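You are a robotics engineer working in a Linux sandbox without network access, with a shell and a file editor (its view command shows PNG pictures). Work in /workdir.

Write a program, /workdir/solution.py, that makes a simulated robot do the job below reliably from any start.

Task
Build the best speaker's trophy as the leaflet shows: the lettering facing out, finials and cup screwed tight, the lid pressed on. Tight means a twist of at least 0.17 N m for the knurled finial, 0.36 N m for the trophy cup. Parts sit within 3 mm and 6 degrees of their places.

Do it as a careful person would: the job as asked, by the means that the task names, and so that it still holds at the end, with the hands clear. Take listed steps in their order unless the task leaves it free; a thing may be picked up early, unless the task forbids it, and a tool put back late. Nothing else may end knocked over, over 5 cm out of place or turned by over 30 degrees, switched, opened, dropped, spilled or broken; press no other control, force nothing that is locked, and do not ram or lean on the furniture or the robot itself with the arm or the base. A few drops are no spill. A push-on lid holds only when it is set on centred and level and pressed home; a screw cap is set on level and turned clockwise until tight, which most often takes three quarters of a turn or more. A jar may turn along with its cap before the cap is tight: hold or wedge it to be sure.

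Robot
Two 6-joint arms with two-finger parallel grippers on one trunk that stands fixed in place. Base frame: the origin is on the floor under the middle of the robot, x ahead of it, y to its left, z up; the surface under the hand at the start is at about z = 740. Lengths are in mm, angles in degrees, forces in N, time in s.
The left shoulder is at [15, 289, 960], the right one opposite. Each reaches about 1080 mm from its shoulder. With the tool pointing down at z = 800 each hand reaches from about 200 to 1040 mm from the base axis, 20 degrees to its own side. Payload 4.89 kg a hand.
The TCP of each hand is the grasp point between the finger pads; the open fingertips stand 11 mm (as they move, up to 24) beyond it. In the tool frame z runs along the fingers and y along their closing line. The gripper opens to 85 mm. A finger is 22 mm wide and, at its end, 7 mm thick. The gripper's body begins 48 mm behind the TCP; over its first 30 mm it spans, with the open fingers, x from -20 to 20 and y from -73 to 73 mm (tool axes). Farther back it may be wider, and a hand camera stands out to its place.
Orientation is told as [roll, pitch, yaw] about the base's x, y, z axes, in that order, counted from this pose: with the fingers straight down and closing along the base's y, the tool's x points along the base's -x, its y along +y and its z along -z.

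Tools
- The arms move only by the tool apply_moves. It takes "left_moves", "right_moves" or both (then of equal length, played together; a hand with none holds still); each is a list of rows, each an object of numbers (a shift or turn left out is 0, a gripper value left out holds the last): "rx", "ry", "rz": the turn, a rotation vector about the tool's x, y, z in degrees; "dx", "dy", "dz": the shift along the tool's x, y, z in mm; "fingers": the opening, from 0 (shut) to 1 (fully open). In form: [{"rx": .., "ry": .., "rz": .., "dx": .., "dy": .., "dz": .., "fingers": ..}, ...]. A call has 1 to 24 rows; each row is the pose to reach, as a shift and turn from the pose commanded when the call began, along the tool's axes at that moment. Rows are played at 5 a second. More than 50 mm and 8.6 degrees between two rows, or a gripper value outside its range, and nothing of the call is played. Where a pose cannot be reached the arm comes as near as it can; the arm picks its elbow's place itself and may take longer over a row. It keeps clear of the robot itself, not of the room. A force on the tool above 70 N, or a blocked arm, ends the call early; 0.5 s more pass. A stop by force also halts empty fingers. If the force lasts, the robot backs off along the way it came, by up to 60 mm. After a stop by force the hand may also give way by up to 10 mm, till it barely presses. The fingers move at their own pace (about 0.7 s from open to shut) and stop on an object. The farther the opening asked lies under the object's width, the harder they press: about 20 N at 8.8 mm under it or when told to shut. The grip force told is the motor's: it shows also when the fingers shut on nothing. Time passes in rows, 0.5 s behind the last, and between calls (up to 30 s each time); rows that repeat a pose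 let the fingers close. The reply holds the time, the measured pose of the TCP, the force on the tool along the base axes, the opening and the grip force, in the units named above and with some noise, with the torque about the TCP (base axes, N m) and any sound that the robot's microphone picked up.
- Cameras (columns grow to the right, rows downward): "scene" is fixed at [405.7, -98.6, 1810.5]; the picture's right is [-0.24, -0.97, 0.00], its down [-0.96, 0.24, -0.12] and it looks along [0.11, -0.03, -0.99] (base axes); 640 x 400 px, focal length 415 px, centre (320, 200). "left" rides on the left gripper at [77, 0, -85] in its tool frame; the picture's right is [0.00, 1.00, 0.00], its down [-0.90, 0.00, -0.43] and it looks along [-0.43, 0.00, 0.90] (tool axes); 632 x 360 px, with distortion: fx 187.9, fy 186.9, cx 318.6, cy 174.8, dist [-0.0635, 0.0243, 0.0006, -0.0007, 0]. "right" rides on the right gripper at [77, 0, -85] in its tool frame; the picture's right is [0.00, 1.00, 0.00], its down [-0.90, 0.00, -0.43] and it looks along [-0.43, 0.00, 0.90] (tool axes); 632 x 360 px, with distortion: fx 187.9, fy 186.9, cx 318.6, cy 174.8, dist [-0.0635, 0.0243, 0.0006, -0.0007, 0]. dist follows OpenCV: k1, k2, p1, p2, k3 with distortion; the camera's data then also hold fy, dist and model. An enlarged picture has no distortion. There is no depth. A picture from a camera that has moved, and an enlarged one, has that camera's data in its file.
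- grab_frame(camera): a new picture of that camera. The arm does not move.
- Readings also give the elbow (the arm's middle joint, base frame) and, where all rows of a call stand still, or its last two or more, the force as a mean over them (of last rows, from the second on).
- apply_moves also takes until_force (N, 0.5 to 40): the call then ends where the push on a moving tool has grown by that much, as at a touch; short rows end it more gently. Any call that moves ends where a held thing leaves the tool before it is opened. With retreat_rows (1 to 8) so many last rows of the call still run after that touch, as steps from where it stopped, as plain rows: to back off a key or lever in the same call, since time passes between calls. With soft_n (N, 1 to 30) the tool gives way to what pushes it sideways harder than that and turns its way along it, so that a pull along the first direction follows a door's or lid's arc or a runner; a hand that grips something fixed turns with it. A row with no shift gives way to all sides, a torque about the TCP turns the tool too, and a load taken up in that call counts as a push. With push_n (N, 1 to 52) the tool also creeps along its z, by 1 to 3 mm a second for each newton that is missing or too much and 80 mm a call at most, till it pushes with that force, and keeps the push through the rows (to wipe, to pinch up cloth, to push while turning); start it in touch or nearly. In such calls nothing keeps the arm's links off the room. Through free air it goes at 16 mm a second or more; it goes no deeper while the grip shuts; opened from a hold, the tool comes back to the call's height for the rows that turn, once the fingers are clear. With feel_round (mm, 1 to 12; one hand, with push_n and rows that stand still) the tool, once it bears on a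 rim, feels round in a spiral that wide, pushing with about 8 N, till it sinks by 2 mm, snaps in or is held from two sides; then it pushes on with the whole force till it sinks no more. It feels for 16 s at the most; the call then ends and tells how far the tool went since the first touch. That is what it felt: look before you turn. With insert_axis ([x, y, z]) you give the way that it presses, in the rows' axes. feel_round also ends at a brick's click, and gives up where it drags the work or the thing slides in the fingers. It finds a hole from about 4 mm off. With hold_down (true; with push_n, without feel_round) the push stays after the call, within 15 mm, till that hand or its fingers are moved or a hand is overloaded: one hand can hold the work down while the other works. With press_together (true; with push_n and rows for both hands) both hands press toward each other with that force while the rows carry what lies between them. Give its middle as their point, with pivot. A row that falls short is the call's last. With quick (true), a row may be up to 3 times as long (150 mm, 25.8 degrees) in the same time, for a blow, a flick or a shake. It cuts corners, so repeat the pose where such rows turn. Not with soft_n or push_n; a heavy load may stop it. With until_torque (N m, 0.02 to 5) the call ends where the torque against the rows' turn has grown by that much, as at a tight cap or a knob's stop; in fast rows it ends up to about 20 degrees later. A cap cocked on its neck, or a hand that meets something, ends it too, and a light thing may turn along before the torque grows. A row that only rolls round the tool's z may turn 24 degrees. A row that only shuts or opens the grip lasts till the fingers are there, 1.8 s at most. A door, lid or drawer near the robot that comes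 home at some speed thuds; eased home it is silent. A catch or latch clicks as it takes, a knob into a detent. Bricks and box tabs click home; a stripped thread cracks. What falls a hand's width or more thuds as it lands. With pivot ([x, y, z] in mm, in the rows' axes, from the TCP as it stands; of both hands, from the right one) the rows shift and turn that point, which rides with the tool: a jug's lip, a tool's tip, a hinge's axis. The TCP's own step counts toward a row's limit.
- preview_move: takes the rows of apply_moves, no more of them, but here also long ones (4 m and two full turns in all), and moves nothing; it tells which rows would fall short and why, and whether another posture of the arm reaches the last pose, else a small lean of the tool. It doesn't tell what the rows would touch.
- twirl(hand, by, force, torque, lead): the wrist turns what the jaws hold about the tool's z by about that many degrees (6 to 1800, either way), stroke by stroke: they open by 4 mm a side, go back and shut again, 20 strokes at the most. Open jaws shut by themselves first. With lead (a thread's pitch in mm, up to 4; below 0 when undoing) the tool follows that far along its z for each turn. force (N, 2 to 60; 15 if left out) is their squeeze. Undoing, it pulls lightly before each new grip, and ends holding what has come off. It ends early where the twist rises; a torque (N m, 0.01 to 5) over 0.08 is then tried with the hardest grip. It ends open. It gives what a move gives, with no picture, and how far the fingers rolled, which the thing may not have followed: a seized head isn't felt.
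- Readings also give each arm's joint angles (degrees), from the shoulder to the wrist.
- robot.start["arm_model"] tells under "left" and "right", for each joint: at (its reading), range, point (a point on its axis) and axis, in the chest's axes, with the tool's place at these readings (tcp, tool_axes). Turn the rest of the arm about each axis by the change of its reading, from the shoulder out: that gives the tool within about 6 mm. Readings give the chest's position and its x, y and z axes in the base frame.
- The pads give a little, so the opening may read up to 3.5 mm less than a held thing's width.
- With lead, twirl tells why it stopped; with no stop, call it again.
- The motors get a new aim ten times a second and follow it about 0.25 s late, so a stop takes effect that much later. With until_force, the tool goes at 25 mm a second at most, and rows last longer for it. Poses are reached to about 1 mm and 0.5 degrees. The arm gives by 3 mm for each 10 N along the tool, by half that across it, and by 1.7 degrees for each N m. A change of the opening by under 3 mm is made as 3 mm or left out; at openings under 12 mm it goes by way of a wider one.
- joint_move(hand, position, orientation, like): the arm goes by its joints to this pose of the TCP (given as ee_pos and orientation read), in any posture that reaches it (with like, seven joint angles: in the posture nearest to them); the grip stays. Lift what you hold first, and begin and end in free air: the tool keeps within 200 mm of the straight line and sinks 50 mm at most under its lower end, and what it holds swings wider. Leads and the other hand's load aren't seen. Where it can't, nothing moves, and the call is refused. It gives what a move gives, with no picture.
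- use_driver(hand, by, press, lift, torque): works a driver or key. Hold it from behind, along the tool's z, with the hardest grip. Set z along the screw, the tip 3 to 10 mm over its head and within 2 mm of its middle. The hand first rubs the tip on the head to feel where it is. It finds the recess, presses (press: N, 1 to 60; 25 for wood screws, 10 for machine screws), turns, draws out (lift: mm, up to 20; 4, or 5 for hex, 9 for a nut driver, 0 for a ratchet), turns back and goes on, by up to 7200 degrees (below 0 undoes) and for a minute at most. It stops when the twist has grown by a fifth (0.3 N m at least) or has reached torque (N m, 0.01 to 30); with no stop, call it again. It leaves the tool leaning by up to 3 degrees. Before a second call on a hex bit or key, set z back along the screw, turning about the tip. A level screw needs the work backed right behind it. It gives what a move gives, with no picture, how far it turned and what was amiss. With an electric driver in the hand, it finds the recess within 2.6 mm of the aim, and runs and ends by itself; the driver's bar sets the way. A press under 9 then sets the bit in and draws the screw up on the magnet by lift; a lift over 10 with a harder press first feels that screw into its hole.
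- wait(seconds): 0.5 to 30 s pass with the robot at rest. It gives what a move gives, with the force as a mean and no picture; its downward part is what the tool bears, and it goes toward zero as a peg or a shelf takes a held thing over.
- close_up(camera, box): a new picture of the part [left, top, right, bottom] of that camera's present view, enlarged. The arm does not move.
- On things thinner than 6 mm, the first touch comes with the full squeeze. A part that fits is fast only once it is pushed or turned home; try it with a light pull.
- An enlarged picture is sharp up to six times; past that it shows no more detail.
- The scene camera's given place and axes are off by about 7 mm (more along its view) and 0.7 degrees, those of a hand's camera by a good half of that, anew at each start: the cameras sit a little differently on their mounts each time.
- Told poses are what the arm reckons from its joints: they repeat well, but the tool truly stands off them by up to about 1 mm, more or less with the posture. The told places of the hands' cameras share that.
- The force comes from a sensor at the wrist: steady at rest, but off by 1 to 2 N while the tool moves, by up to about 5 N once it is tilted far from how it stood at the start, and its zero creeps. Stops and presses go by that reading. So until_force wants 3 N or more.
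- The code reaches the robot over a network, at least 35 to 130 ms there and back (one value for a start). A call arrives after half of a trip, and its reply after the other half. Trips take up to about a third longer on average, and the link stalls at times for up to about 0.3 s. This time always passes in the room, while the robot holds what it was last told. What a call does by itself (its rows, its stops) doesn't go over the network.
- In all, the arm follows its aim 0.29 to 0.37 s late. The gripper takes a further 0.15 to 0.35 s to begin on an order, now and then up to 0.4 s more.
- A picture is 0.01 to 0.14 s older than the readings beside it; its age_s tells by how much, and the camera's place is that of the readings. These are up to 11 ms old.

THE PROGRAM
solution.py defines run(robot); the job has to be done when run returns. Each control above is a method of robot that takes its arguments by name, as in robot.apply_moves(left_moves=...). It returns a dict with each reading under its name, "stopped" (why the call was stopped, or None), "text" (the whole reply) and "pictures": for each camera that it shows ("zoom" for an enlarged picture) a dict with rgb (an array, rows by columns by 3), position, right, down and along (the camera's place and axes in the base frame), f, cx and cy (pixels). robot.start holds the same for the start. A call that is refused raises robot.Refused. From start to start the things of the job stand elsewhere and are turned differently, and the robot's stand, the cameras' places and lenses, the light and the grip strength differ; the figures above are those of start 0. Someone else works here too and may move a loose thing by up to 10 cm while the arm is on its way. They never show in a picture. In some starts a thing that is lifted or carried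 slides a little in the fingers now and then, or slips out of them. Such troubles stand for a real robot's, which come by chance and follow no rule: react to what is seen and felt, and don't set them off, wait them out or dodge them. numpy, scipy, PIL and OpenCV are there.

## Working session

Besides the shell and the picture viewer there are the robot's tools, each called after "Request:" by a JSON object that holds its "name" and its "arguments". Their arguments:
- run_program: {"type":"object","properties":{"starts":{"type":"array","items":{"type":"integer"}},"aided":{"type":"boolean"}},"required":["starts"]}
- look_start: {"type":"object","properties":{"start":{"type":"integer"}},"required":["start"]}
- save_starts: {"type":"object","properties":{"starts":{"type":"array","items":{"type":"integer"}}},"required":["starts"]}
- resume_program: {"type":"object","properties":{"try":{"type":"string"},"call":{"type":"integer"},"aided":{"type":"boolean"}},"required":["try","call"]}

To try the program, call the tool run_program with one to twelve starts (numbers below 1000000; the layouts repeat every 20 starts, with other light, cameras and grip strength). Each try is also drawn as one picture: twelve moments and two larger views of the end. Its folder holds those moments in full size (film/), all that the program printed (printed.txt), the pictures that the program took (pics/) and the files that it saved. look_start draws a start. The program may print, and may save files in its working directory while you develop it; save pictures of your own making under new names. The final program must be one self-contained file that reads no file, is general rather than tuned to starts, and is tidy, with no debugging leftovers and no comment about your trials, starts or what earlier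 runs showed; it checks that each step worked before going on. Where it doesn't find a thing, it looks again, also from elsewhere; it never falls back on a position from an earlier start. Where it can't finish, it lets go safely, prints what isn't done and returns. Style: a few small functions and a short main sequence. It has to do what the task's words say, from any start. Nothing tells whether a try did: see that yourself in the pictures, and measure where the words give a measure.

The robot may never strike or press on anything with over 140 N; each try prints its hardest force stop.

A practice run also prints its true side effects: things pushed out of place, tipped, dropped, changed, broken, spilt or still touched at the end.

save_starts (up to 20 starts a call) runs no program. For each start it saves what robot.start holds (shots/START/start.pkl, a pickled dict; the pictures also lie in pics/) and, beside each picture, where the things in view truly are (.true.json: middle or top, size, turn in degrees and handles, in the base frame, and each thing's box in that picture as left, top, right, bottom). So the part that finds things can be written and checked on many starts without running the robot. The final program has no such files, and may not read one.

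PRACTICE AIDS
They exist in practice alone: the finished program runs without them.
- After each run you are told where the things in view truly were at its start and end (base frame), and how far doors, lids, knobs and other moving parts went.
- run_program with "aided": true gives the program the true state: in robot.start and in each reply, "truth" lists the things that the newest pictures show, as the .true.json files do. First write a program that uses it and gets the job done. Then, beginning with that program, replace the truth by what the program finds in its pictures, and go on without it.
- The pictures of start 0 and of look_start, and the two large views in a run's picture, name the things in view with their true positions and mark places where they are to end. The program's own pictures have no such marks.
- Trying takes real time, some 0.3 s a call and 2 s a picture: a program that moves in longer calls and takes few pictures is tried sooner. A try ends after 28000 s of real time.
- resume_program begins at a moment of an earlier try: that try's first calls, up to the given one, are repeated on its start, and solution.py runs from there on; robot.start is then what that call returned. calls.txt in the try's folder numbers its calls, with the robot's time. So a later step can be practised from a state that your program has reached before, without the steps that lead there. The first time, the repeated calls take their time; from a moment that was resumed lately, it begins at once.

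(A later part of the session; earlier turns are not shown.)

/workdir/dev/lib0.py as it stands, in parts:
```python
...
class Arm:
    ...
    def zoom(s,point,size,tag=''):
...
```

Request:
{"name": "run_program", "arguments": {"starts": [149,150,151,152,153,154,155,156,157,158,159,160]}}

```text
start 149: the program ran to its end; ended at 856 s after 398 calls; force stops 0; side effects: none; picture: runs/035_start149/film.png
truly, at the start (base frame, mm): trophy base middle [434.0, -168.0, 806.0], turned -178.0 degrees; engraved plate middle [704.0, 3.0, 761.0], turned -96.0 degrees; speech bubble middle [696.0, -79.0, 771.0], turned -96.0 degrees; column foot middle [470.0, 110.0, 745.0], turned -177.0 degrees; trophy column middle [521.0, 20.0, 774.0], turned -143.0 degrees; column foot middle [425.0, 191.0, 745.0], turned -167.0 degrees; trophy column middle [436.0, 40.0, 774.0], turned 22.0 degrees; marble shelf middle [646.0, 159.0, 762.0], turned 77.0 degrees; short riser middle [613.0, -161.0, 751.0], turned 17.0 degrees; knurled finial middle [437.0, -298.0, 753.0], turned -159.0 degrees; knurled finial middle [730.0, -197.0, 753.0], turned -63.0 degrees; trophy cup middle [467.0, -368.0, 769.0], turned -5.0 degrees; trophy lid middle [622.0, -245.0, 769.0], turned -153.0 degrees; plate holder middle [701.0, -29.0, 748.0], turned -96.0 degrees
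truly, at the end (base frame, mm): trophy base middle [434.0, -168.0, 806.0], turned -178.0 degrees; engraved plate middle [433.0, -135.0, 788.0], turned -178.0 degrees; speech bubble middle [435.0, -179.0, 783.0], turned -178.0 degrees; column foot middle [380.0, -181.0, 773.0], turned 66.0 degrees; trophy column middle [490.0, -178.0, 812.0], turned -157.0 degrees; column foot middle [490.0, -177.0, 773.0], turned 152.0 degrees; trophy column middle [380.0, -181.0, 812.0], turned 4.0 degrees; marble shelf middle [435.0, -179.0, 868.0], turned 2.0 degrees; short riser middle [435.0, -179.0, 869.0], turned -8.0 degrees; knurled finial middle [489.0, -178.0, 871.0], turned 140.0 degrees; knurled finial middle [379.0, -182.0, 871.0], turned -51.0 degrees; trophy cup middle [435.0, -179.0, 909.0], turned 3.0 degrees; trophy lid middle [435.0, -179.0, 960.0], turned -135.0 degrees
Trouble with the foot: the fingers missed the foot.
Screwed down by 2177 degrees; the twist at rest was 0.27 N m.
Screwed down by 2184 degrees; the twist at rest was 0.25 N m.
Screwed down by 1097 degrees; the twist at rest was 0.50 N m.
The trophy is built.

start 150: the program ran to its end; ended at 940 s after 439 calls; force stops 0; side effects: none; picture: runs/035_start150/film.png
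truly, at the start (base frame, mm): trophy base middle [404.0, -107.0, 806.0], turned -69.0 degrees; engraved plate middle [651.0, -187.0, 761.0], turned -99.0 degrees; speech bubble middle [637.0, -268.0, 771.0], turned -99.0 degrees; column foot middle [615.0, -52.0, 745.0], turned -84.0 degrees; trophy column middle [455.0, 109.0, 774.0], turned 82.0 degrees; column foot middle [640.0, 133.0, 745.0], turned -147.0 degrees; trophy column middle [619.0, 225.0, 774.0], turned -99.0 degrees; marble shelf middle [659.0, 52.0, 762.0], turned 180.0 degrees; short riser middle [530.0, -154.0, 751.0], turned -9.0 degrees; knurled finial middle [540.0, -376.0, 753.0], turned 163.0 degrees; knurled finial middle [547.0, -36.0, 753.0], turned 179.0 degrees; trophy cup middle [645.0, -398.0, 769.0], turned -80.0 degrees; trophy lid middle [510.0, -266.0, 769.0], turned -53.0 degrees; plate holder middle [645.0, -219.0, 748.0], turned -99.0 degrees; leaflet middle [867.0, -134.0, 873.0], turned -94.0 degrees
truly, at the end (base frame, mm): trophy base middle [404.0, -106.0, 806.0], turned -69.0 degrees; engraved plate middle [372.0, -118.0, 788.0], turned -69.0 degrees; speech bubble middle [414.0, -102.0, 783.0], turned 111.0 degrees; column foot middle [395.0, -51.0, 773.0], turned -35.0 degrees; trophy column middle [434.0, -154.0, 812.0], turned 15.0 degrees; column foot middle [434.0, -154.0, 773.0], turned -125.0 degrees; trophy column middle [395.0, -51.0, 812.0], turned -74.0 degrees; marble shelf middle [414.0, -102.0, 868.0], turned -69.0 degrees; short riser middle [415.0, -102.0, 869.0], turned -33.0 degrees; knurled finial middle [395.0, -51.0, 871.0], turned -150.0 degrees; knurled finial middle [434.0, -154.0, 871.0], turned 149.0 degrees; trophy cup middle [414.0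, -102.0, 909.0], turned -67.0 degrees; trophy lid middle [414.0, -102.0, 960.0], turned -32.0 degrees
Trouble with the bubble: the bubble slid in the fingers.
Screwed down by 2184 degrees; the twist at rest was 0.27 N m.
Trouble with the finial: the fingers missed the finial.
Screwed down by 2196 degrees; the twist at rest was 0.24 N m.
Screwed down by 1086 degrees; the twist at rest was 0.53 N m.
The trophy is built.

start 151: the program ran to its end; ended at 1091 s after 488 calls; force stops 0; side effects: none; picture: runs/035_start151/film.png
truly, at the start (base frame, mm): trophy base middle [593.0, -142.0, 806.0], turned -91.0 degrees; engraved plate middle [688.0, -61.0, 761.0], turned -85.0 degrees; speech bubble middle [695.0, -143.0, 771.0], turned -85.0 degrees; column foot middle [547.0, 33.0, 745.0], turned 14.0 degrees; trophy column middle [584.0, 184.0, 774.0], turned -1.0 degrees; column foot middle [576.0, 115.0, 745.0], turned 161.0 degrees; trophy column middle [728.0, 108.0, 774.0], turned 12.0 degrees; marble shelf middle [375.0, 28.0, 762.0], turned -108.0 degrees; short riser middle [483.0, -289.0, 751.0], turned 76.0 degrees; knurled finial middle [481.0, -203.0, 753.0], turned 111.0 degrees; knurled finial middle [429.0, -309.0, 753.0], turned -5.0 degrees; trophy cup middle [573.0, -301.0, 769.0], turned 3.0 degrees; trophy lid middle [393.0, -235.0, 769.0], turned 80.0 degrees; plate holder middle [691.0, -93.0, 748.0], turned -85.0 degrees; leaflet middle [839.0, -136.0, 873.0], turned -90.0 degrees
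truly, at the end (base frame, mm): trophy base middle [592.0, -142.0, 806.0], turned -92.0 degrees; engraved plate middle [559.0, -141.0, 788.0], turned -91.0 degrees; speech bubble middle [605.0, -142.0, 783.0], turned -91.0 degrees; column foot middle [603.0, -197.0, 773.0], turned 44.0 degrees; trophy column middle [606.0, -87.0, 812.0], turned 1.0 degrees; column foot middle [606.0, -88.0, 773.0], turned -113.0 degrees; trophy column middle [602.0, -197.0, 812.0], turned 28.0 degrees; marble shelf middle [604.0, -142.0, 868.0], turned -92.0 degrees; short riser middle [605.0, -142.0, 869.0], turned 93.0 degrees; knurled finial middle [603.0, -197.0, 871.0], turned 108.0 degrees; knurled finial middle [606.0, -87.0, 871.0], turned 19.0 degrees; trophy cup middle [604.0, -142.0, 909.0], turned 87.0 degrees; trophy lid middle [604.0, -142.0, 960.0], turned 78.0 degrees
Trouble with the column: the column slid in the fingers.
Trouble with the column: the column slid in the fingers.
Trouble with the shelf: the shelf slid in the fingers.
Screwed down by 2171 degrees; the twist at rest was 0.34 N m.
Screwed down by 2172 degrees; the twist at rest was 0.25 N m.
Screwed down by 1089 degrees; the twist at rest was 0.73 N m.
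The trophy is built.

start 152: the program ran to its end; ended at 781 s after 366 calls; force stops 0; side effects: none; picture: runs/035_start152/film.png
truly, at the start (base frame, mm): trophy base middle [526.0, -86.0, 806.0], turned -89.0 degrees; engraved plate middle [663.0, -63.0, 761.0], turned -116.0 degrees; speech bubble middle [627.0, -136.0, 771.0], turned -116.0 degrees; column foot middle [391.0, 9.0, 745.0], turned 98.0 degrees; trophy column middle [546.0, 70.0, 774.0], turned 124.0 degrees; column foot middle [419.0, -93.0, 745.0], turned -35.0 degrees; trophy column middle [566.0, 172.0, 774.0], turned -100.0 degrees; marble shelf middle [645.0, 190.0, 762.0], turned 86.0 degrees; short riser middle [559.0, -233.0, 751.0], turned 76.0 degrees; knurled finial middle [444.0, -301.0, 753.0], turned -15.0 degrees; knurled finial middle [583.0, -379.0, 753.0], turned 32.0 degrees; trophy cup middle [393.0, -219.0, 769.0], turned 117.0 degrees; trophy lid middle [689.0, -248.0, 769.0], turned 77.0 degrees; plate holder middle [649.0, -91.0, 748.0], turned -116.0 degrees; leaflet middle [849.0, -213.0, 873.0], turned -86.0 degrees
truly, at the end (base frame, mm): trophy base middle [526.0, -86.0, 806.0], turned -89.0 degrees; engraved plate middle [494.0, -86.0, 788.0], turned -89.0 degrees; speech bubble middle [539.0, -86.0, 783.0], turned -89.0 degrees; column foot middle [537.0, -31.0, 773.0], turned 111.0 degrees; trophy column middle [538.0, -31.0, 812.0], turned 138.0 degrees; column foot middle [539.0, -141.0, 773.0], turned -91.0 degrees; trophy column middle [539.0, -141.0, 812.0], turned -78.0 degrees; marble shelf middle [539.0, -86.0, 868.0], turned 91.0 degrees; short riser middle [539.0, -86.0, 869.0], turned 0.0 degrees; knurled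 finial middle [539.0, -141.0, 871.0], turned 5.0 degrees; knurled finial middle [538.0, -31.0, 871.0], turned 72.0 degrees; trophy cup middle [539.0, -86.0, 909.0], turned -88.0 degrees; trophy lid middle [539.0, -86.0, 960.0], turned 91.0 degrees
Screwed down by 2196 degrees; the twist at rest was 0.25 N m.
Screwed down by 2189 degrees; the twist at rest was 0.32 N m.
Screwed down by 1085 degrees; the twist at rest was 0.55 N m.
The trophy is built.

start 153: the program ran to its end; ended at 798 s after 384 calls; force stops 0; side effects: none; picture: runs/035_start153/film.png
truly, at the start (base frame, mm): trophy base middle [562.0, -127.0, 806.0], turned 90.0 degrees; engraved plate middle [697.0, -82.0, 761.0], turned -86.0 degrees; speech bubble middle [703.0, -164.0, 771.0], turned -86.0 degrees; column foot middle [521.0, -262.0, 745.0], turned -93.0 degrees; trophy column middle [415.0, -115.0, 774.0], turned 161.0 degrees; column foot middle [543.0, 97.0, 745.0], turned -151.0 degrees; trophy column middle [499.0, 200.0, 774.0], turned 148.0 degrees; marble shelf middle [702.0, 97.0, 762.0], turned -106.0 degrees; short riser middle [504.0, -373.0, 751.0], turned -135.0 degrees; knurled finial middle [470.0, -275.0, 753.0], turned 176.0 degrees; knurled finial middle [473.0, -89.0, 753.0], turned -73.0 degrees; trophy cup middle [597.0, -393.0, 769.0], turned -159.0 degrees; trophy lid middle [667.0, -300.0, 769.0], turned 155.0 degrees; plate holder middle [699.0, -114.0, 748.0], turned -86.0 degrees; leaflet middle [871.0, -110.0, 873.0], turned -93.0 degrees
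truly, at the end (base frame, mm): trophy base middle [562.0, -127.0, 806.0], turned 90.0 degrees; engraved plate middle [595.0, -127.0, 788.0], turned 90.0 degrees; speech bubble middle [550.0, -127.0, 783.0], turned 90.0 degrees; column foot middle [550.0, -72.0, 773.0], turned 135.0 degrees; trophy column middle [551.0, -182.0, 812.0], turned 176.0 degrees; column foot middle [550.0, -182.0, 773.0], turned -112.0 degrees; trophy column middle [550.0, -72.0, 812.0], turned 166.0 degrees; marble shelf middle [550.0, -126.0, 868.0], turned -90.0 degrees; short riser middle [550.0, -127.0, 869.0], turned -111.0 degrees; knurled finial middle [550.0, -182.0, 871.0], turned -167.0 degrees; knurled finial middle [550.0, -72.0, 871.0], turned -63.0 degrees; trophy cup middle [550.0, -126.0, 909.0], turned -88.0 degrees; trophy lid middle [550.0, -126.0, 960.0], turned 172.0 degrees
Screwed down by 2177 degrees; the twist at rest was 0.23 N m.
Screwed down by 2195 degrees; the twist at rest was 0.23 N m.
Screwed down by 1097 degrees; the twist at rest was 0.55 N m.
The trophy is built.

start 154: the program ran to its end; ended at 1248 s after 553 calls; force stops 0; side effects: none; picture: runs/035_start154/film.png
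truly, at the start (base frame, mm): trophy base middle [499.0, -75.0, 806.0], turned -37.0 degrees; engraved plate middle [646.0, -77.0, 761.0], turned -95.0 degrees; speech bubble middle [638.0, -159.0, 771.0], turned -95.0 degrees; column foot middle [564.0, 66.0, 745.0], turned 17.0 degrees; trophy column middle [601.0, 207.0, 774.0], turned 149.0 degrees; column foot middle [421.0, 144.0, 745.0], turned -131.0 degrees; trophy column middle [348.0, -3.0, 774.0], turned 95.0 degrees; marble shelf middle [691.0, 92.0, 762.0], turned 89.0 degrees; short riser middle [468.0, -217.0, 751.0], turned 164.0 degrees; knurled finial middle [723.0, -311.0, 753.0], turned -123.0 degrees; knurled finial middle [607.0, -226.0, 753.0], turned -73.0 degrees; trophy cup middle [424.0, -343.0, 769.0], turned -60.0 degrees; trophy lid middle [617.0, -328.0, 769.0], turned 2.0 degrees; plate holder middle [643.0, -109.0, 748.0], turned -95.0 degrees; leaflet middle [858.0, -24.0, 873.0], turned -87.0 degrees
truly, at the end (base frame, mm): trophy base middle [499.0, -75.0, 806.0], turned -37.0 degrees; engraved plate middle [479.0, -101.0, 788.0], turned -37.0 degrees; speech bubble middle [506.0, -66.0, 783.0], turned -36.0 degrees; column foot middle [550.0, -98.0, 773.0], turned -4.0 degrees; trophy column middle [462.0, -33.0, 812.0], turned 115.0 degrees; column foot middle [462.0, -32.0, 773.0], turned -78.0 degrees; trophy column middle [550.0, -99.0, 812.0], turned 41.0 degrees; marble shelf middle [506.0, -66.0, 868.0], turned -37.0 degrees; short riser middle [506.0, -65.0, 869.0], turned 173.0 degrees; knurled finial middle [550.0, -98.0, 871.0], turned 6.0 degrees; knurled finial middle [462.0, -32.0, 871.0], turned -91.0 degrees; trophy cup middle [506.0, -66.0, 909.0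], turned -34.0 degrees; trophy lid middle [506.0, -66.0, 960.0], turned 30.0 degrees
Trouble with the finial: the arm did not get through: stopped in row 6 (right hand): the held thing left the tool; the commanded pose is now the measured one.
Screwed down by 2202 degrees; the twist at rest was 0.26 N m.
Trouble with the finial: the arm did not get through: stopped in row 7 (right hand): the held thing left the tool; the commanded pose is now the measured one.
Trouble with the finial: the part slipped out of the fingers.
Screwed down by 2196 degrees; the twist at rest was 0.26 N m.
Screwed down by 1097 degrees; the twist at rest was 0.49 N m.
The trophy is built.

start 155: the program ran to its end; ended at 749 s after 363 calls; force stops 0; side effects: none; picture: runs/035_start155/film.png
truly, at the start (base frame, mm): trophy base middle [567.0, -94.0, 806.0], turned -93.0 degrees; engraved plate middle [711.0, -43.0, 761.0], turned -81.0 degrees; speech bubble middle [723.0, -124.0, 771.0], turned -81.0 degrees; column foot middle [402.0, -149.0, 745.0], turned 173.0 degrees; trophy column middle [520.0, -247.0, 774.0], turned -138.0 degrees; column foot middle [466.0, -1.0, 745.0], turned 109.0 degrees; trophy column middle [399.0, 148.0, 774.0], turned 78.0 degrees; marble shelf middle [697.0, 114.0, 762.0], turned -97.0 degrees; short riser middle [366.0, -349.0, 751.0], turned -173.0 degrees; knurled finial middle [439.0, -320.0, 753.0], turned -129.0 degrees; knurled finial middle [687.0, -225.0, 753.0], turned -154.0 degrees; trophy cup middle [606.0, -294.0, 769.0], turned 56.0 degrees; trophy lid middle [622.0, -428.0, 769.0], turned -65.0 degrees; plate holder middle [716.0, -74.0, 748.0], turned -81.0 degrees; leaflet middle [872.0, -107.0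, 873.0], turned -90.0 degrees
truly, at the end (base frame, mm): trophy base middle [567.0, -94.0, 806.0], turned -94.0 degrees; engraved plate middle [534.0, -92.0, 788.0], turned -94.0 degrees; speech bubble middle [579.0, -95.0, 783.0], turned -93.0 degrees; column foot middle [575.0, -149.0, 773.0], turned -146.0 degrees; trophy column middle [582.0, -40.0, 812.0], turned -94.0 degrees; column foot middle [582.0, -40.0, 773.0], turned 62.0 degrees; trophy column middle [575.0, -149.0, 812.0], turned 91.0 degrees; marble shelf middle [578.0, -94.0, 868.0], turned -93.0 degrees; short riser middle [579.0, -94.0, 869.0], turned -131.0 degrees; knurled finial middle [575.0, -149.0, 871.0], turned -123.0 degrees; knurled finial middle [582.0, -40.0, 871.0], turned -134.0 degrees; trophy cup middle [578.0, -94.0, 909.0], turned 89.0 degrees; trophy lid middle [578.0, -94.0, 960.0], turned -21.0 degrees
Screwed down by 2189 degrees; the twist at rest was 0.30 N m.
Screwed down by 2189 degrees; the twist at rest was 0.26 N m.
Screwed down by 1085 degrees; the twist at rest was 0.55 N m.
The trophy is built.

start 156: the program ran to its end; ended at 759 s after 360 calls; force stops 0; side effects: none; picture: runs/035_start156/film.png
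truly, at the start (base frame, mm): trophy base middle [593.0, -85.0, 806.0], turned -91.0 degrees; engraved plate middle [689.0, -32.0, 761.0], turned -92.0 degrees; speech bubble middle [686.0, -114.0, 771.0], turned -92.0 degrees; column foot middle [445.0, 127.0, 745.0], turned -107.0 degrees; trophy column middle [384.0, 39.0, 774.0], turned 53.0 degrees; column foot middle [504.0, 57.0, 745.0], turned -69.0 degrees; trophy column middle [633.0, 82.0, 774.0], turned 176.0 degrees; marble shelf middle [744.0, 128.0, 762.0], turned 166.0 degrees; short riser middle [569.0, -345.0, 751.0], turned 117.0 degrees; knurled finial middle [621.0, -290.0, 753.0], turned -156.0 degrees; knurled finial middle [363.0, -129.0, 753.0], turned -43.0 degrees; trophy cup middle [418.0, -45.0, 769.0], turned 52.0 degrees; trophy lid middle [578.0, -223.0, 769.0], turned -90.0 degrees; leaflet middle [845.0, -164.0, 873.0], turned -95.0 degrees; plate holder middle [688.0, -64.0, 748.0], turned -92.0 degrees
truly, at the end (base frame, mm): trophy base middle [593.0, -85.0, 806.0], turned -91.0 degrees; engraved plate middle [560.0, -84.0, 788.0], turned -91.0 degrees; speech bubble middle [605.0, -84.0, 783.0], turned -91.0 degrees; column foot middle [606.0, -30.0, 773.0], turned -107.0 degrees; trophy column middle [604.0, -139.0, 812.0], turned 87.0 degrees; column foot middle [604.0, -140.0, 773.0], turned -57.0 degrees; trophy column middle [606.0, -29.0, 812.0], turned -168.0 degrees; marble shelf middle [605.0, -84.0, 868.0], turned -91.0 degrees; short riser middle [605.0, -84.0, 869.0], turned 132.0 degrees; knurled finial middle [604.0, -140.0, 871.0], turned -148.0 degrees; knurled finial middle [606.0, -30.0, 871.0], turned -54.0 degrees; trophy cup middle [605.0, -84.0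, 909.0], turned 90.0 degrees; trophy lid middle [605.0, -84.0, 960.0], turned -105.0 degrees; plate holder middle [688.0, -64.0, 748.0], turned -92.0 degrees
Screwed down by 2171 degrees; the twist at rest was 0.30 N m.
Screwed down by 2190 degrees; the twist at rest was 0.29 N m.
Screwed down by 1085 degrees; the twist at rest was 0.60 N m.
The trophy is built.

start 157: the program ran to its end; ended at 820 s after 391 calls; force stops 0; side effects: none; picture: runs/035_start157/film.png
truly, at the start (base frame, mm): trophy base middle [599.0, -141.0, 806.0], turned -97.0 degrees; engraved plate middle [698.0, -53.0, 761.0], turned -84.0 degrees; speech bubble middle [707.0, -135.0, 771.0], turned -84.0 degrees; column foot middle [679.0, 35.0, 745.0], turned 94.0 degrees; trophy column middle [466.0, -227.0, 774.0], turned -159.0 degrees; column foot middle [454.0, 35.0, 745.0], turned 22.0 degrees; trophy column middle [611.0, 15.0, 774.0], turned -20.0 degrees; marble shelf middle [802.0, 123.0, 762.0], turned -178.0 degrees; short riser middle [722.0, -294.0, 751.0], turned 82.0 degrees; knurled finial middle [453.0, -100.0, 753.0], turned -125.0 degrees; knurled finial middle [667.0, -391.0, 753.0], turned -150.0 degrees; trophy cup middle [528.0, -314.0, 769.0], turned -151.0 degrees; trophy lid middle [511.0, -438.0, 769.0], turned -44.0 degrees; leaflet middle [881.0, -196.0, 873.0], turned -88.0 degrees; plate holder middle [701.0, -85.0, 748.0], turned -84.0 degrees
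truly, at the end (base frame, mm): trophy base middle [599.0, -141.0, 806.0], turned -97.0 degrees; engraved plate middle [566.0, -138.0, 788.0], turned -96.0 degrees; speech bubble middle [611.0, -143.0, 783.0], turned -97.0 degrees; column foot middle [605.0, -197.0, 773.0], turned -165.0 degrees; trophy column middle [604.0, -197.0, 812.0], turned -118.0 degrees; column foot middle [617.0, -88.0, 773.0], turned 29.0 degrees; trophy column middle [617.0, -88.0, 812.0], turned -10.0 degrees; marble shelf middle [611.0, -143.0, 868.0], turned -96.0 degrees; short riser middle [611.0, -143.0, 869.0], turned 91.0 degrees; knurled finial middle [605.0, -197.0, 871.0], turned -149.0 degrees; knurled finial middle [617.0, -88.0, 871.0], turned -116.0 degrees; trophy cup middle [611.0, -143.0, 909.0], turned -95.0 degrees; trophy lid middle [611.0, -143.0, 960.0], turned -23.0 degrees
Screwed down by 2166 degrees; the twist at rest was 0.28 N m.
Screwed down by 2183 degrees; the twist at rest was 0.26 N m.
Screwed down by 1085 degrees; the twist at rest was 0.60 N m.
The trophy is built.

start 158: the program ran to its end; ended at 800 s after 381 calls; force stops 0; side effects: none; picture: runs/035_start158/film.png
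truly, at the start (base frame, mm): trophy base middle [547.0, -118.0, 806.0], turned 119.0 degrees; engraved plate middle [726.0, -34.0, 761.0], turned -95.0 degrees; speech bubble middle [719.0, -116.0, 771.0], turned -95.0 degrees; column foot middle [650.0, 103.0, 745.0], turned 92.0 degrees; trophy column middle [423.0, -131.0, 774.0], turned -115.0 degrees; column foot middle [496.0, 116.0, 745.0], turned -138.0 degrees; trophy column middle [394.0, 150.0, 774.0], turned 102.0 degrees; marble shelf middle [643.0, 216.0, 762.0], turned 5.0 degrees; short riser middle [669.0, -258.0, 751.0], turned -12.0 degrees; knurled finial middle [459.0, 47.0, 753.0], turned 103.0 degrees; knurled finial middle [319.0, -344.0, 753.0], turned -18.0 degrees; trophy cup middle [578.0, -352.0, 769.0], turned -108.0 degrees; trophy lid middle [665.0, -367.0, 769.0], turned -180.0 degrees; plate holder middle [723.0, -66.0, 748.0], turned -95.0 degrees; leaflet middle [870.0, -95.0, 873.0], turned -91.0 degrees
truly, at the end (base frame, mm): trophy base middle [547.0, -118.0, 806.0], turned 119.0 degrees; engraved plate middle [576.0, -102.0, 788.0], turned 119.0 degrees; speech bubble middle [536.0, -124.0, 783.0], turned 119.0 degrees; column foot middle [510.0, -75.0, 773.0], turned -136.0 degrees; trophy column middle [563.0, -172.0, 812.0], turned -148.0 degrees; column foot middle [563.0, -172.0, 773.0], turned 114.0 degrees; trophy column middle [510.0, -75.0, 812.0], turned 26.0 degrees; marble shelf middle [537.0, -123.0, 868.0], turned -61.0 degrees; short riser middle [537.0, -123.0, 869.0], turned -1.0 degrees; knurled finial middle [510.0, -75.0, 871.0], turned 99.0 degrees; knurled finial middle [562.0, -172.0, 871.0], turned 8.0 degrees; trophy cup middle [537.0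, -123.0, 909.0], turned 122.0 degrees; trophy lid middle [537.0, -123.0, 960.0], turned -151.0 degrees
Screwed down by 2184 degrees; the twist at rest was 0.27 N m.
Screwed down by 2166 degrees; the twist at rest was 0.25 N m.
Screwed down by 1085 degrees; the twist at rest was 0.53 N m.
The trophy is built.

start 159: the program ran to its end; ended at 994 s after 479 calls; force stops 0; side effects: none; picture: runs/035_start159/film.png
truly, at the start (base frame, mm): trophy base middle [447.0, -74.0, 806.0], turned 62.0 degrees; engraved plate middle [688.0, -132.0, 761.0], turned -91.0 degrees; speech bubble middle [686.0, -214.0, 771.0], turned -91.0 degrees; column foot middle [531.0, 88.0, 745.0], turned -34.0 degrees; trophy column middle [620.0, -254.0, 774.0], turned 14.0 degrees; column foot middle [403.0, 208.0, 745.0], turned -164.0 degrees; trophy column middle [569.0, -92.0, 774.0], turned -37.0 degrees; marble shelf middle [643.0, 222.0, 762.0], turned -79.0 degrees; short riser middle [288.0, -276.0, 751.0], turned 131.0 degrees; knurled finial middle [565.0, -441.0, 753.0], turned 68.0 degrees; knurled finial middle [572.0, -181.0, 753.0], turned 72.0 degrees; trophy cup middle [522.0, -322.0, 769.0], turned -171.0 degrees; trophy lid middle [652.0, -389.0, 769.0], turned -5.0 degrees; leaflet middle [852.0, -79.0, 873.0], turned -85.0 degrees; plate holder middle [687.0, -164.0, 748.0], turned -91.0 degrees
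truly, at the end (base frame, mm): trophy base middle [447.0, -74.0, 806.0], turned 62.0 degrees; engraved plate middle [476.0, -90.0, 788.0], turned 62.0 degrees; speech bubble middle [436.0, -68.0, 783.0], turned 62.0 degrees; column foot middle [462.0, -19.0, 773.0], turned -13.0 degrees; trophy column middle [411.0, -117.0, 812.0], turned 47.0 degrees; column foot middle [411.0, -116.0, 773.0], turned -178.0 degrees; trophy column middle [463.0, -19.0, 812.0], turned -21.0 degrees; marble shelf middle [436.0, -69.0, 868.0], turned -118.0 degrees; short riser middle [436.0, -68.0, 869.0], turned 165.0 degrees; knurled finial middle [410.0, -117.0, 871.0], turned 135.0 degrees; knurled finial middle [462.0, -20.0, 871.0], turned 75.0 degrees; trophy cup middle [436.0, -69.0, 909.0], turned -117.0 degrees; trophy lid middle [436.0, -69.0, 960.0], turned 41.0 degrees
Trouble with the finial: the arm did not get through: stopped in row 3 (right hand): the held thing left the tool; the commanded pose is now the measured one.
Trouble with the finial: the finial slid in the fingers.
Screwed down by 2178 degrees; the twist at rest was 0.27 N m.
Screwed down by 2172 degrees; the twist at rest was 0.38 N m.
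Screwed down by 1085 degrees; the twist at rest was 0.55 N m.
The trophy is built.

start 160: the program ran to its end; ended at 769 s after 366 calls; force stops 0; side effects: none; picture: runs/035_start160/film.png
truly, at the start (base frame, mm): trophy base middle [630.0, -147.0, 806.0], turned -80.0 degrees; engraved plate middle [754.0, -151.0, 761.0], turned -85.0 degrees; speech bubble middle [761.0, -232.0, 771.0], turned -85.0 degrees; column foot middle [454.0, -45.0, 745.0], turned 59.0 degrees; trophy column middle [458.0, 41.0, 774.0], turned 145.0 degrees; column foot middle [470.0, -154.0, 745.0], turned 67.0 degrees; trophy column middle [591.0, 126.0, 774.0], turned 146.0 degrees; marble shelf middle [721.0, 67.0, 762.0], turned 122.0 degrees; short riser middle [650.0, -295.0, 751.0], turned -70.0 degrees; knurled finial middle [677.0, -385.0, 753.0], turned -76.0 degrees; knurled finial middle [498.0, -415.0, 753.0], turned 44.0 degrees; trophy cup middle [624.0, -507.0, 769.0], turned -18.0 degrees; trophy lid middle [562.0, -312.0, 769.0], turned 46.0 degrees; plate holder middle [757.0, -183.0, 748.0], turned -85.0 degrees
truly, at the end (base frame, mm): trophy base middle [630.0, -147.0, 806.0], turned -80.0 degrees; engraved plate middle [598.0, -152.0, 788.0], turned -81.0 degrees; speech bubble middle [642.0, -145.0, 783.0], turned -81.0 degrees; column foot middle [633.0, -91.0, 773.0], turned 161.0 degrees; trophy column middle [651.0, -200.0, 812.0], turned 68.0 degrees; column foot middle [651.0, -200.0, 773.0], turned 16.0 degrees; trophy column middle [633.0, -91.0, 812.0], turned 175.0 degrees; marble shelf middle [642.0, -146.0, 868.0], turned -81.0 degrees; short riser middle [643.0, -146.0, 869.0], turned -15.0 degrees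; knurled finial middle [651.0, -199.0, 871.0], turned -54.0 degrees; knurled finial middle [633.0, -91.0, 871.0], turned 81.0 degrees; trophy cup middle [642.0, -146.0, 909.0], turned -79.0 degrees; trophy lid middle [642.0, -146.0, 960.0], turned 53.0 degrees
Screwed down by 2178 degrees; the twist at rest was 0.22 N m.
Screwed down by 2177 degrees; the twist at rest was 0.26 N m.
Screwed down by 1085 degrees; the twist at rest was 0.54 N m.
The trophy is built.
```

```bash
cd /workdir; ls runs/035_start149 | head; cat > tmp/end035.txt <<'E'
149 434 -168 -178 | 433 -135 788 -178 | 435 -179 783 -178 | 380 -181 773; 490 -177 773 | 490 -178 812; 380 -181 812 | 435 -179 868 2 | 435 -179 869 | 489 -178 871; 379 -182 871 | 435 -179 909 3 | 435 -179 960
150 404 -106 -69 | 372 -118 788 -69 | 414 -102 783 111 | 395 -51 773; 434 -154 773 | 434 -154 812; 395 -51 812 | 414 -102 868 -69 | 415 -102 869 | 395 -51 871; 434 -154 871 | 414 -102 909 -67 | 414 -102 960
151 592 -142 -92 | 559 -141 788 -91 | 605 -142 783 -91 | 603 -197 773; 606 -88 773 | 606 -87 812; 602 -197 812 | 604 -142 868 -92 | 605 -142 869 | 603 -197 871; 606 -87 871 | 604 -142 909 87 | 604 -142 960
152 526 -86 -89 | 494 -86 788 -89 | 539 -86 783 -89 | 537 -31 773; 539 -141 773 | 538 -31 812; 539 -141 812 | 539 -86 868 91 | 539 -86 869 | 539 -141 871; 538 -31 871 | 539 -86 909 -88 | 539 -86 960
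153 562 -127 90 | 595 -127 788 90 | 550 -127 783 90 | 550 -72 773; 550 -182 773 | 551 -182 812; 550 -72 812 | 550 -126 868 -90 | 550 -127 869 | 550 -182 871; 550 -72 871 | 550 -126 909 -88 | 550 -126 960
154 499 -75 -37 | 479 -101 788 -37 | 506 -66 783 -36 | 550 -98 773; 462 -32 773 | 462 -33 812; 550 -99 812 | 506 -66 868 -37 | 506 -65 869 | 550 -98 871; 462 -32 871 | 506 -66 909 -34 | 506 -66 960
155 567 -94 -94 | 534 -92 788 -94 | 579 -95 783 -93 | 575 -149 773; 582 -40 773 | 582 -40 812; 575 -149 812 | 578 -94 868 -93 | 579 -94 869 | 575 -149 871; 582 -40 871 | 578 -94 909 89 | 578 -94 960
156 593 -85 -91 | 560 -84 788 -91 | 605 -84 783 -91 | 606 -30 773; 604 -140 773 | 604 -139 812; 606 -29 812 | 605 -84 868 -91 | 605 -84 869 | 604 -140 871; 606 -30 871 | 605 -84 909 90 | 605 -84 960
157 599 -141 -97 | 566 -138 788 -96 | 611 -143 783 -97 | 605 -197 773; 617 -88 773 | 604 -197 812; 617 -88 812 | 611 -143 868 -96 | 611 -143 869 | 605 -197 871; 617 -88 871 | 611 -143 909 -95 | 611 -143 960
158 547 -118 119 | 576 -102 788 119 | 536 -124 783 119 | 510 -75 773; 563 -172 773 | 563 -172 812; 510 -75 812 | 537 -123 868 -61 | 537 -123 869 | 510 -75 871; 562 -172 871 | 537 -123 909 122 | 537 -123 960
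159 447 -74 62 | 476 -90 788 62 | 436 -68 783 62 | 462 -19 773; 411 -116 773 | 411 -117 812; 463 -19 812 | 436 -69 868 -118 | 436 -68 869 | 410 -117 871; 462 -20 871 | 436 -69 909 -117 | 436 -69 960
160 630 -147 -80 | 598 -152 788 -81 | 642 -145 783 -81 | 633 -91 773; 651 -200 773 | 651 -200 812; 633 -91 812 | 642 -146 868 -81 | 643 -146 869 | 651 -199 871; 633 -91 871 | 642 -146 909 -79 | 642 -146 960
E
cat > dev/endcheck.py <<'E'
import sys,numpy as np
want=[('plate',0,-33,788,360),('bubble',0,12,783,180),('foot',55,12,773,0),('column',55,12,812,0),('shelf',0,12,868.5,180),('riser',0,12,869,0),('finial',55,12,871,0),('cup',0,12,909,180),('lid',0,12,960.5,0)]
for l in open(sys.argv[1]):
    f=l.split('|'); n,bx,by,a=map(float,f[0].split()); c,s=np.cos(np.radians(a)),np.sin(np.radians(a)); d=[];t=[]
    for (name,x,y,z,per),g in zip(want,f[1:]):
        for it in g.split(';'):
            v=list(map(float,it.split())); u=np.array([c*(v[0]-bx)+s*(v[1]-by),-s*(v[0]-bx)+c*(v[1]-by),v[2]])
            d.append((np.linalg.norm([abs(u[0])-x,u[1]-y,u[2]-z]),name))
            if per: t.append((abs((v[3]-a+per/2)%per-per/2),name))
    print(int(n),'max off %.1f mm (%s)'%max(d),'max turn %.0f deg (%s)'%max(t))
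E
python dev/endcheck.py tmp/end035.txt; cd dev; python - <<'E'
from PIL import Image
M=Image.new('RGB',(1280,1200))
for i,s in enumerate(range(149,161)):
    im=Image.open(f'../runs/035_start{s}/film.png').convert('RGB'); 
    M.paste(im.crop((960,400,1280,600)).resize((426,300)),(i%3*426,i//3*300))
M.save('../tmp/m.png')
E
ls ../runs/035_start149/pics | wc -l
```

```text
calls.txt
film
film.png
pics
printed.txt
solution.py
149 max off 1.3 mm (shelf) max turn 1 deg (cup)
150 max off 1.3 mm (shelf) max turn 2 deg (cup)
151 max off 1.1 mm (riser) max turn 1 deg (plate)
152 max off 1.1 mm (plate) max turn 1 deg (cup)
153 max off 1.1 mm (shelf) max turn 2 deg (cup)
154 max off 0.8 mm (shelf) max turn 3 deg (cup)
155 max off 1.4 mm (shelf) max turn 3 deg (cup)
156 max off 1.3 mm (shelf) max turn 1 deg (cup)
157 max off 1.1 mm (plate) max turn 2 deg (cup)
158 max off 1.2 mm (finial) max turn 3 deg (cup)
159 max off 1.1 mm (column) max turn 1 deg (cup)
160 max off 1.6 mm (riser) max turn 1 deg (shelf)
200
```

View /workdir/runs/035_start154/film.png

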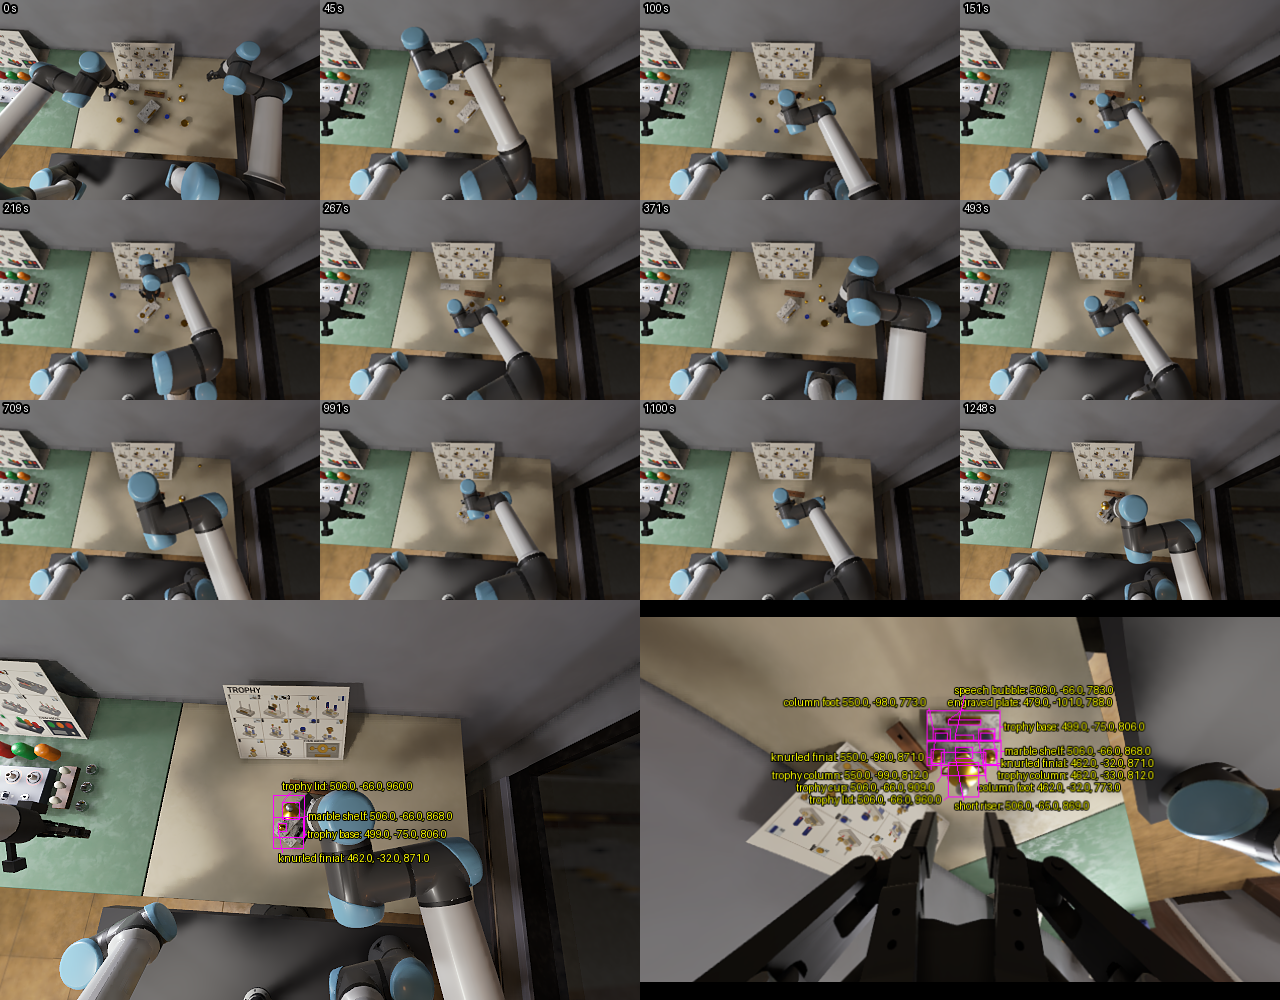

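```bash
cd /workdir/dev; python - <<'E'
from PIL import Image, ImageDraw
import glob
M=Image.new('RGB',(1500,1128))
for i,s in enumerate(range(149,161)):
    fs=sorted(glob.glob(f'../runs/035_start{s}/pics/*zoom.png'),key=lambda f:int(f.split('/')[-1].split('_')[0]))
    im=Image.open(fs[14+4]).convert('RGB').resize((500,282)); ImageDraw.Draw(im).text((4,4),str(s),fill=(255,255,0))
    M.paste(im,(i%3*500,i//3*282))
M.save('../tmp/m.png')
M=Image.new('RGB',(1500,1128))
for i,s in enumerate(range(149,161)):
    fs=sorted(glob.glob(f'../runs/035_start{s}/pics/*zoom.png'),key=lambda f:int(f.split('/')[-1].split('_')[0]))
    im=Image.open(fs[-1]).convert('RGB').resize((500,282)); ImageDraw.Draw(im).text((4,4),str(s),fill=(255,255,0))
    M.paste(im,(i%3*500,i//3*282))
M.save('../tmp/m2.png')
E
```

```text
(no output)
```

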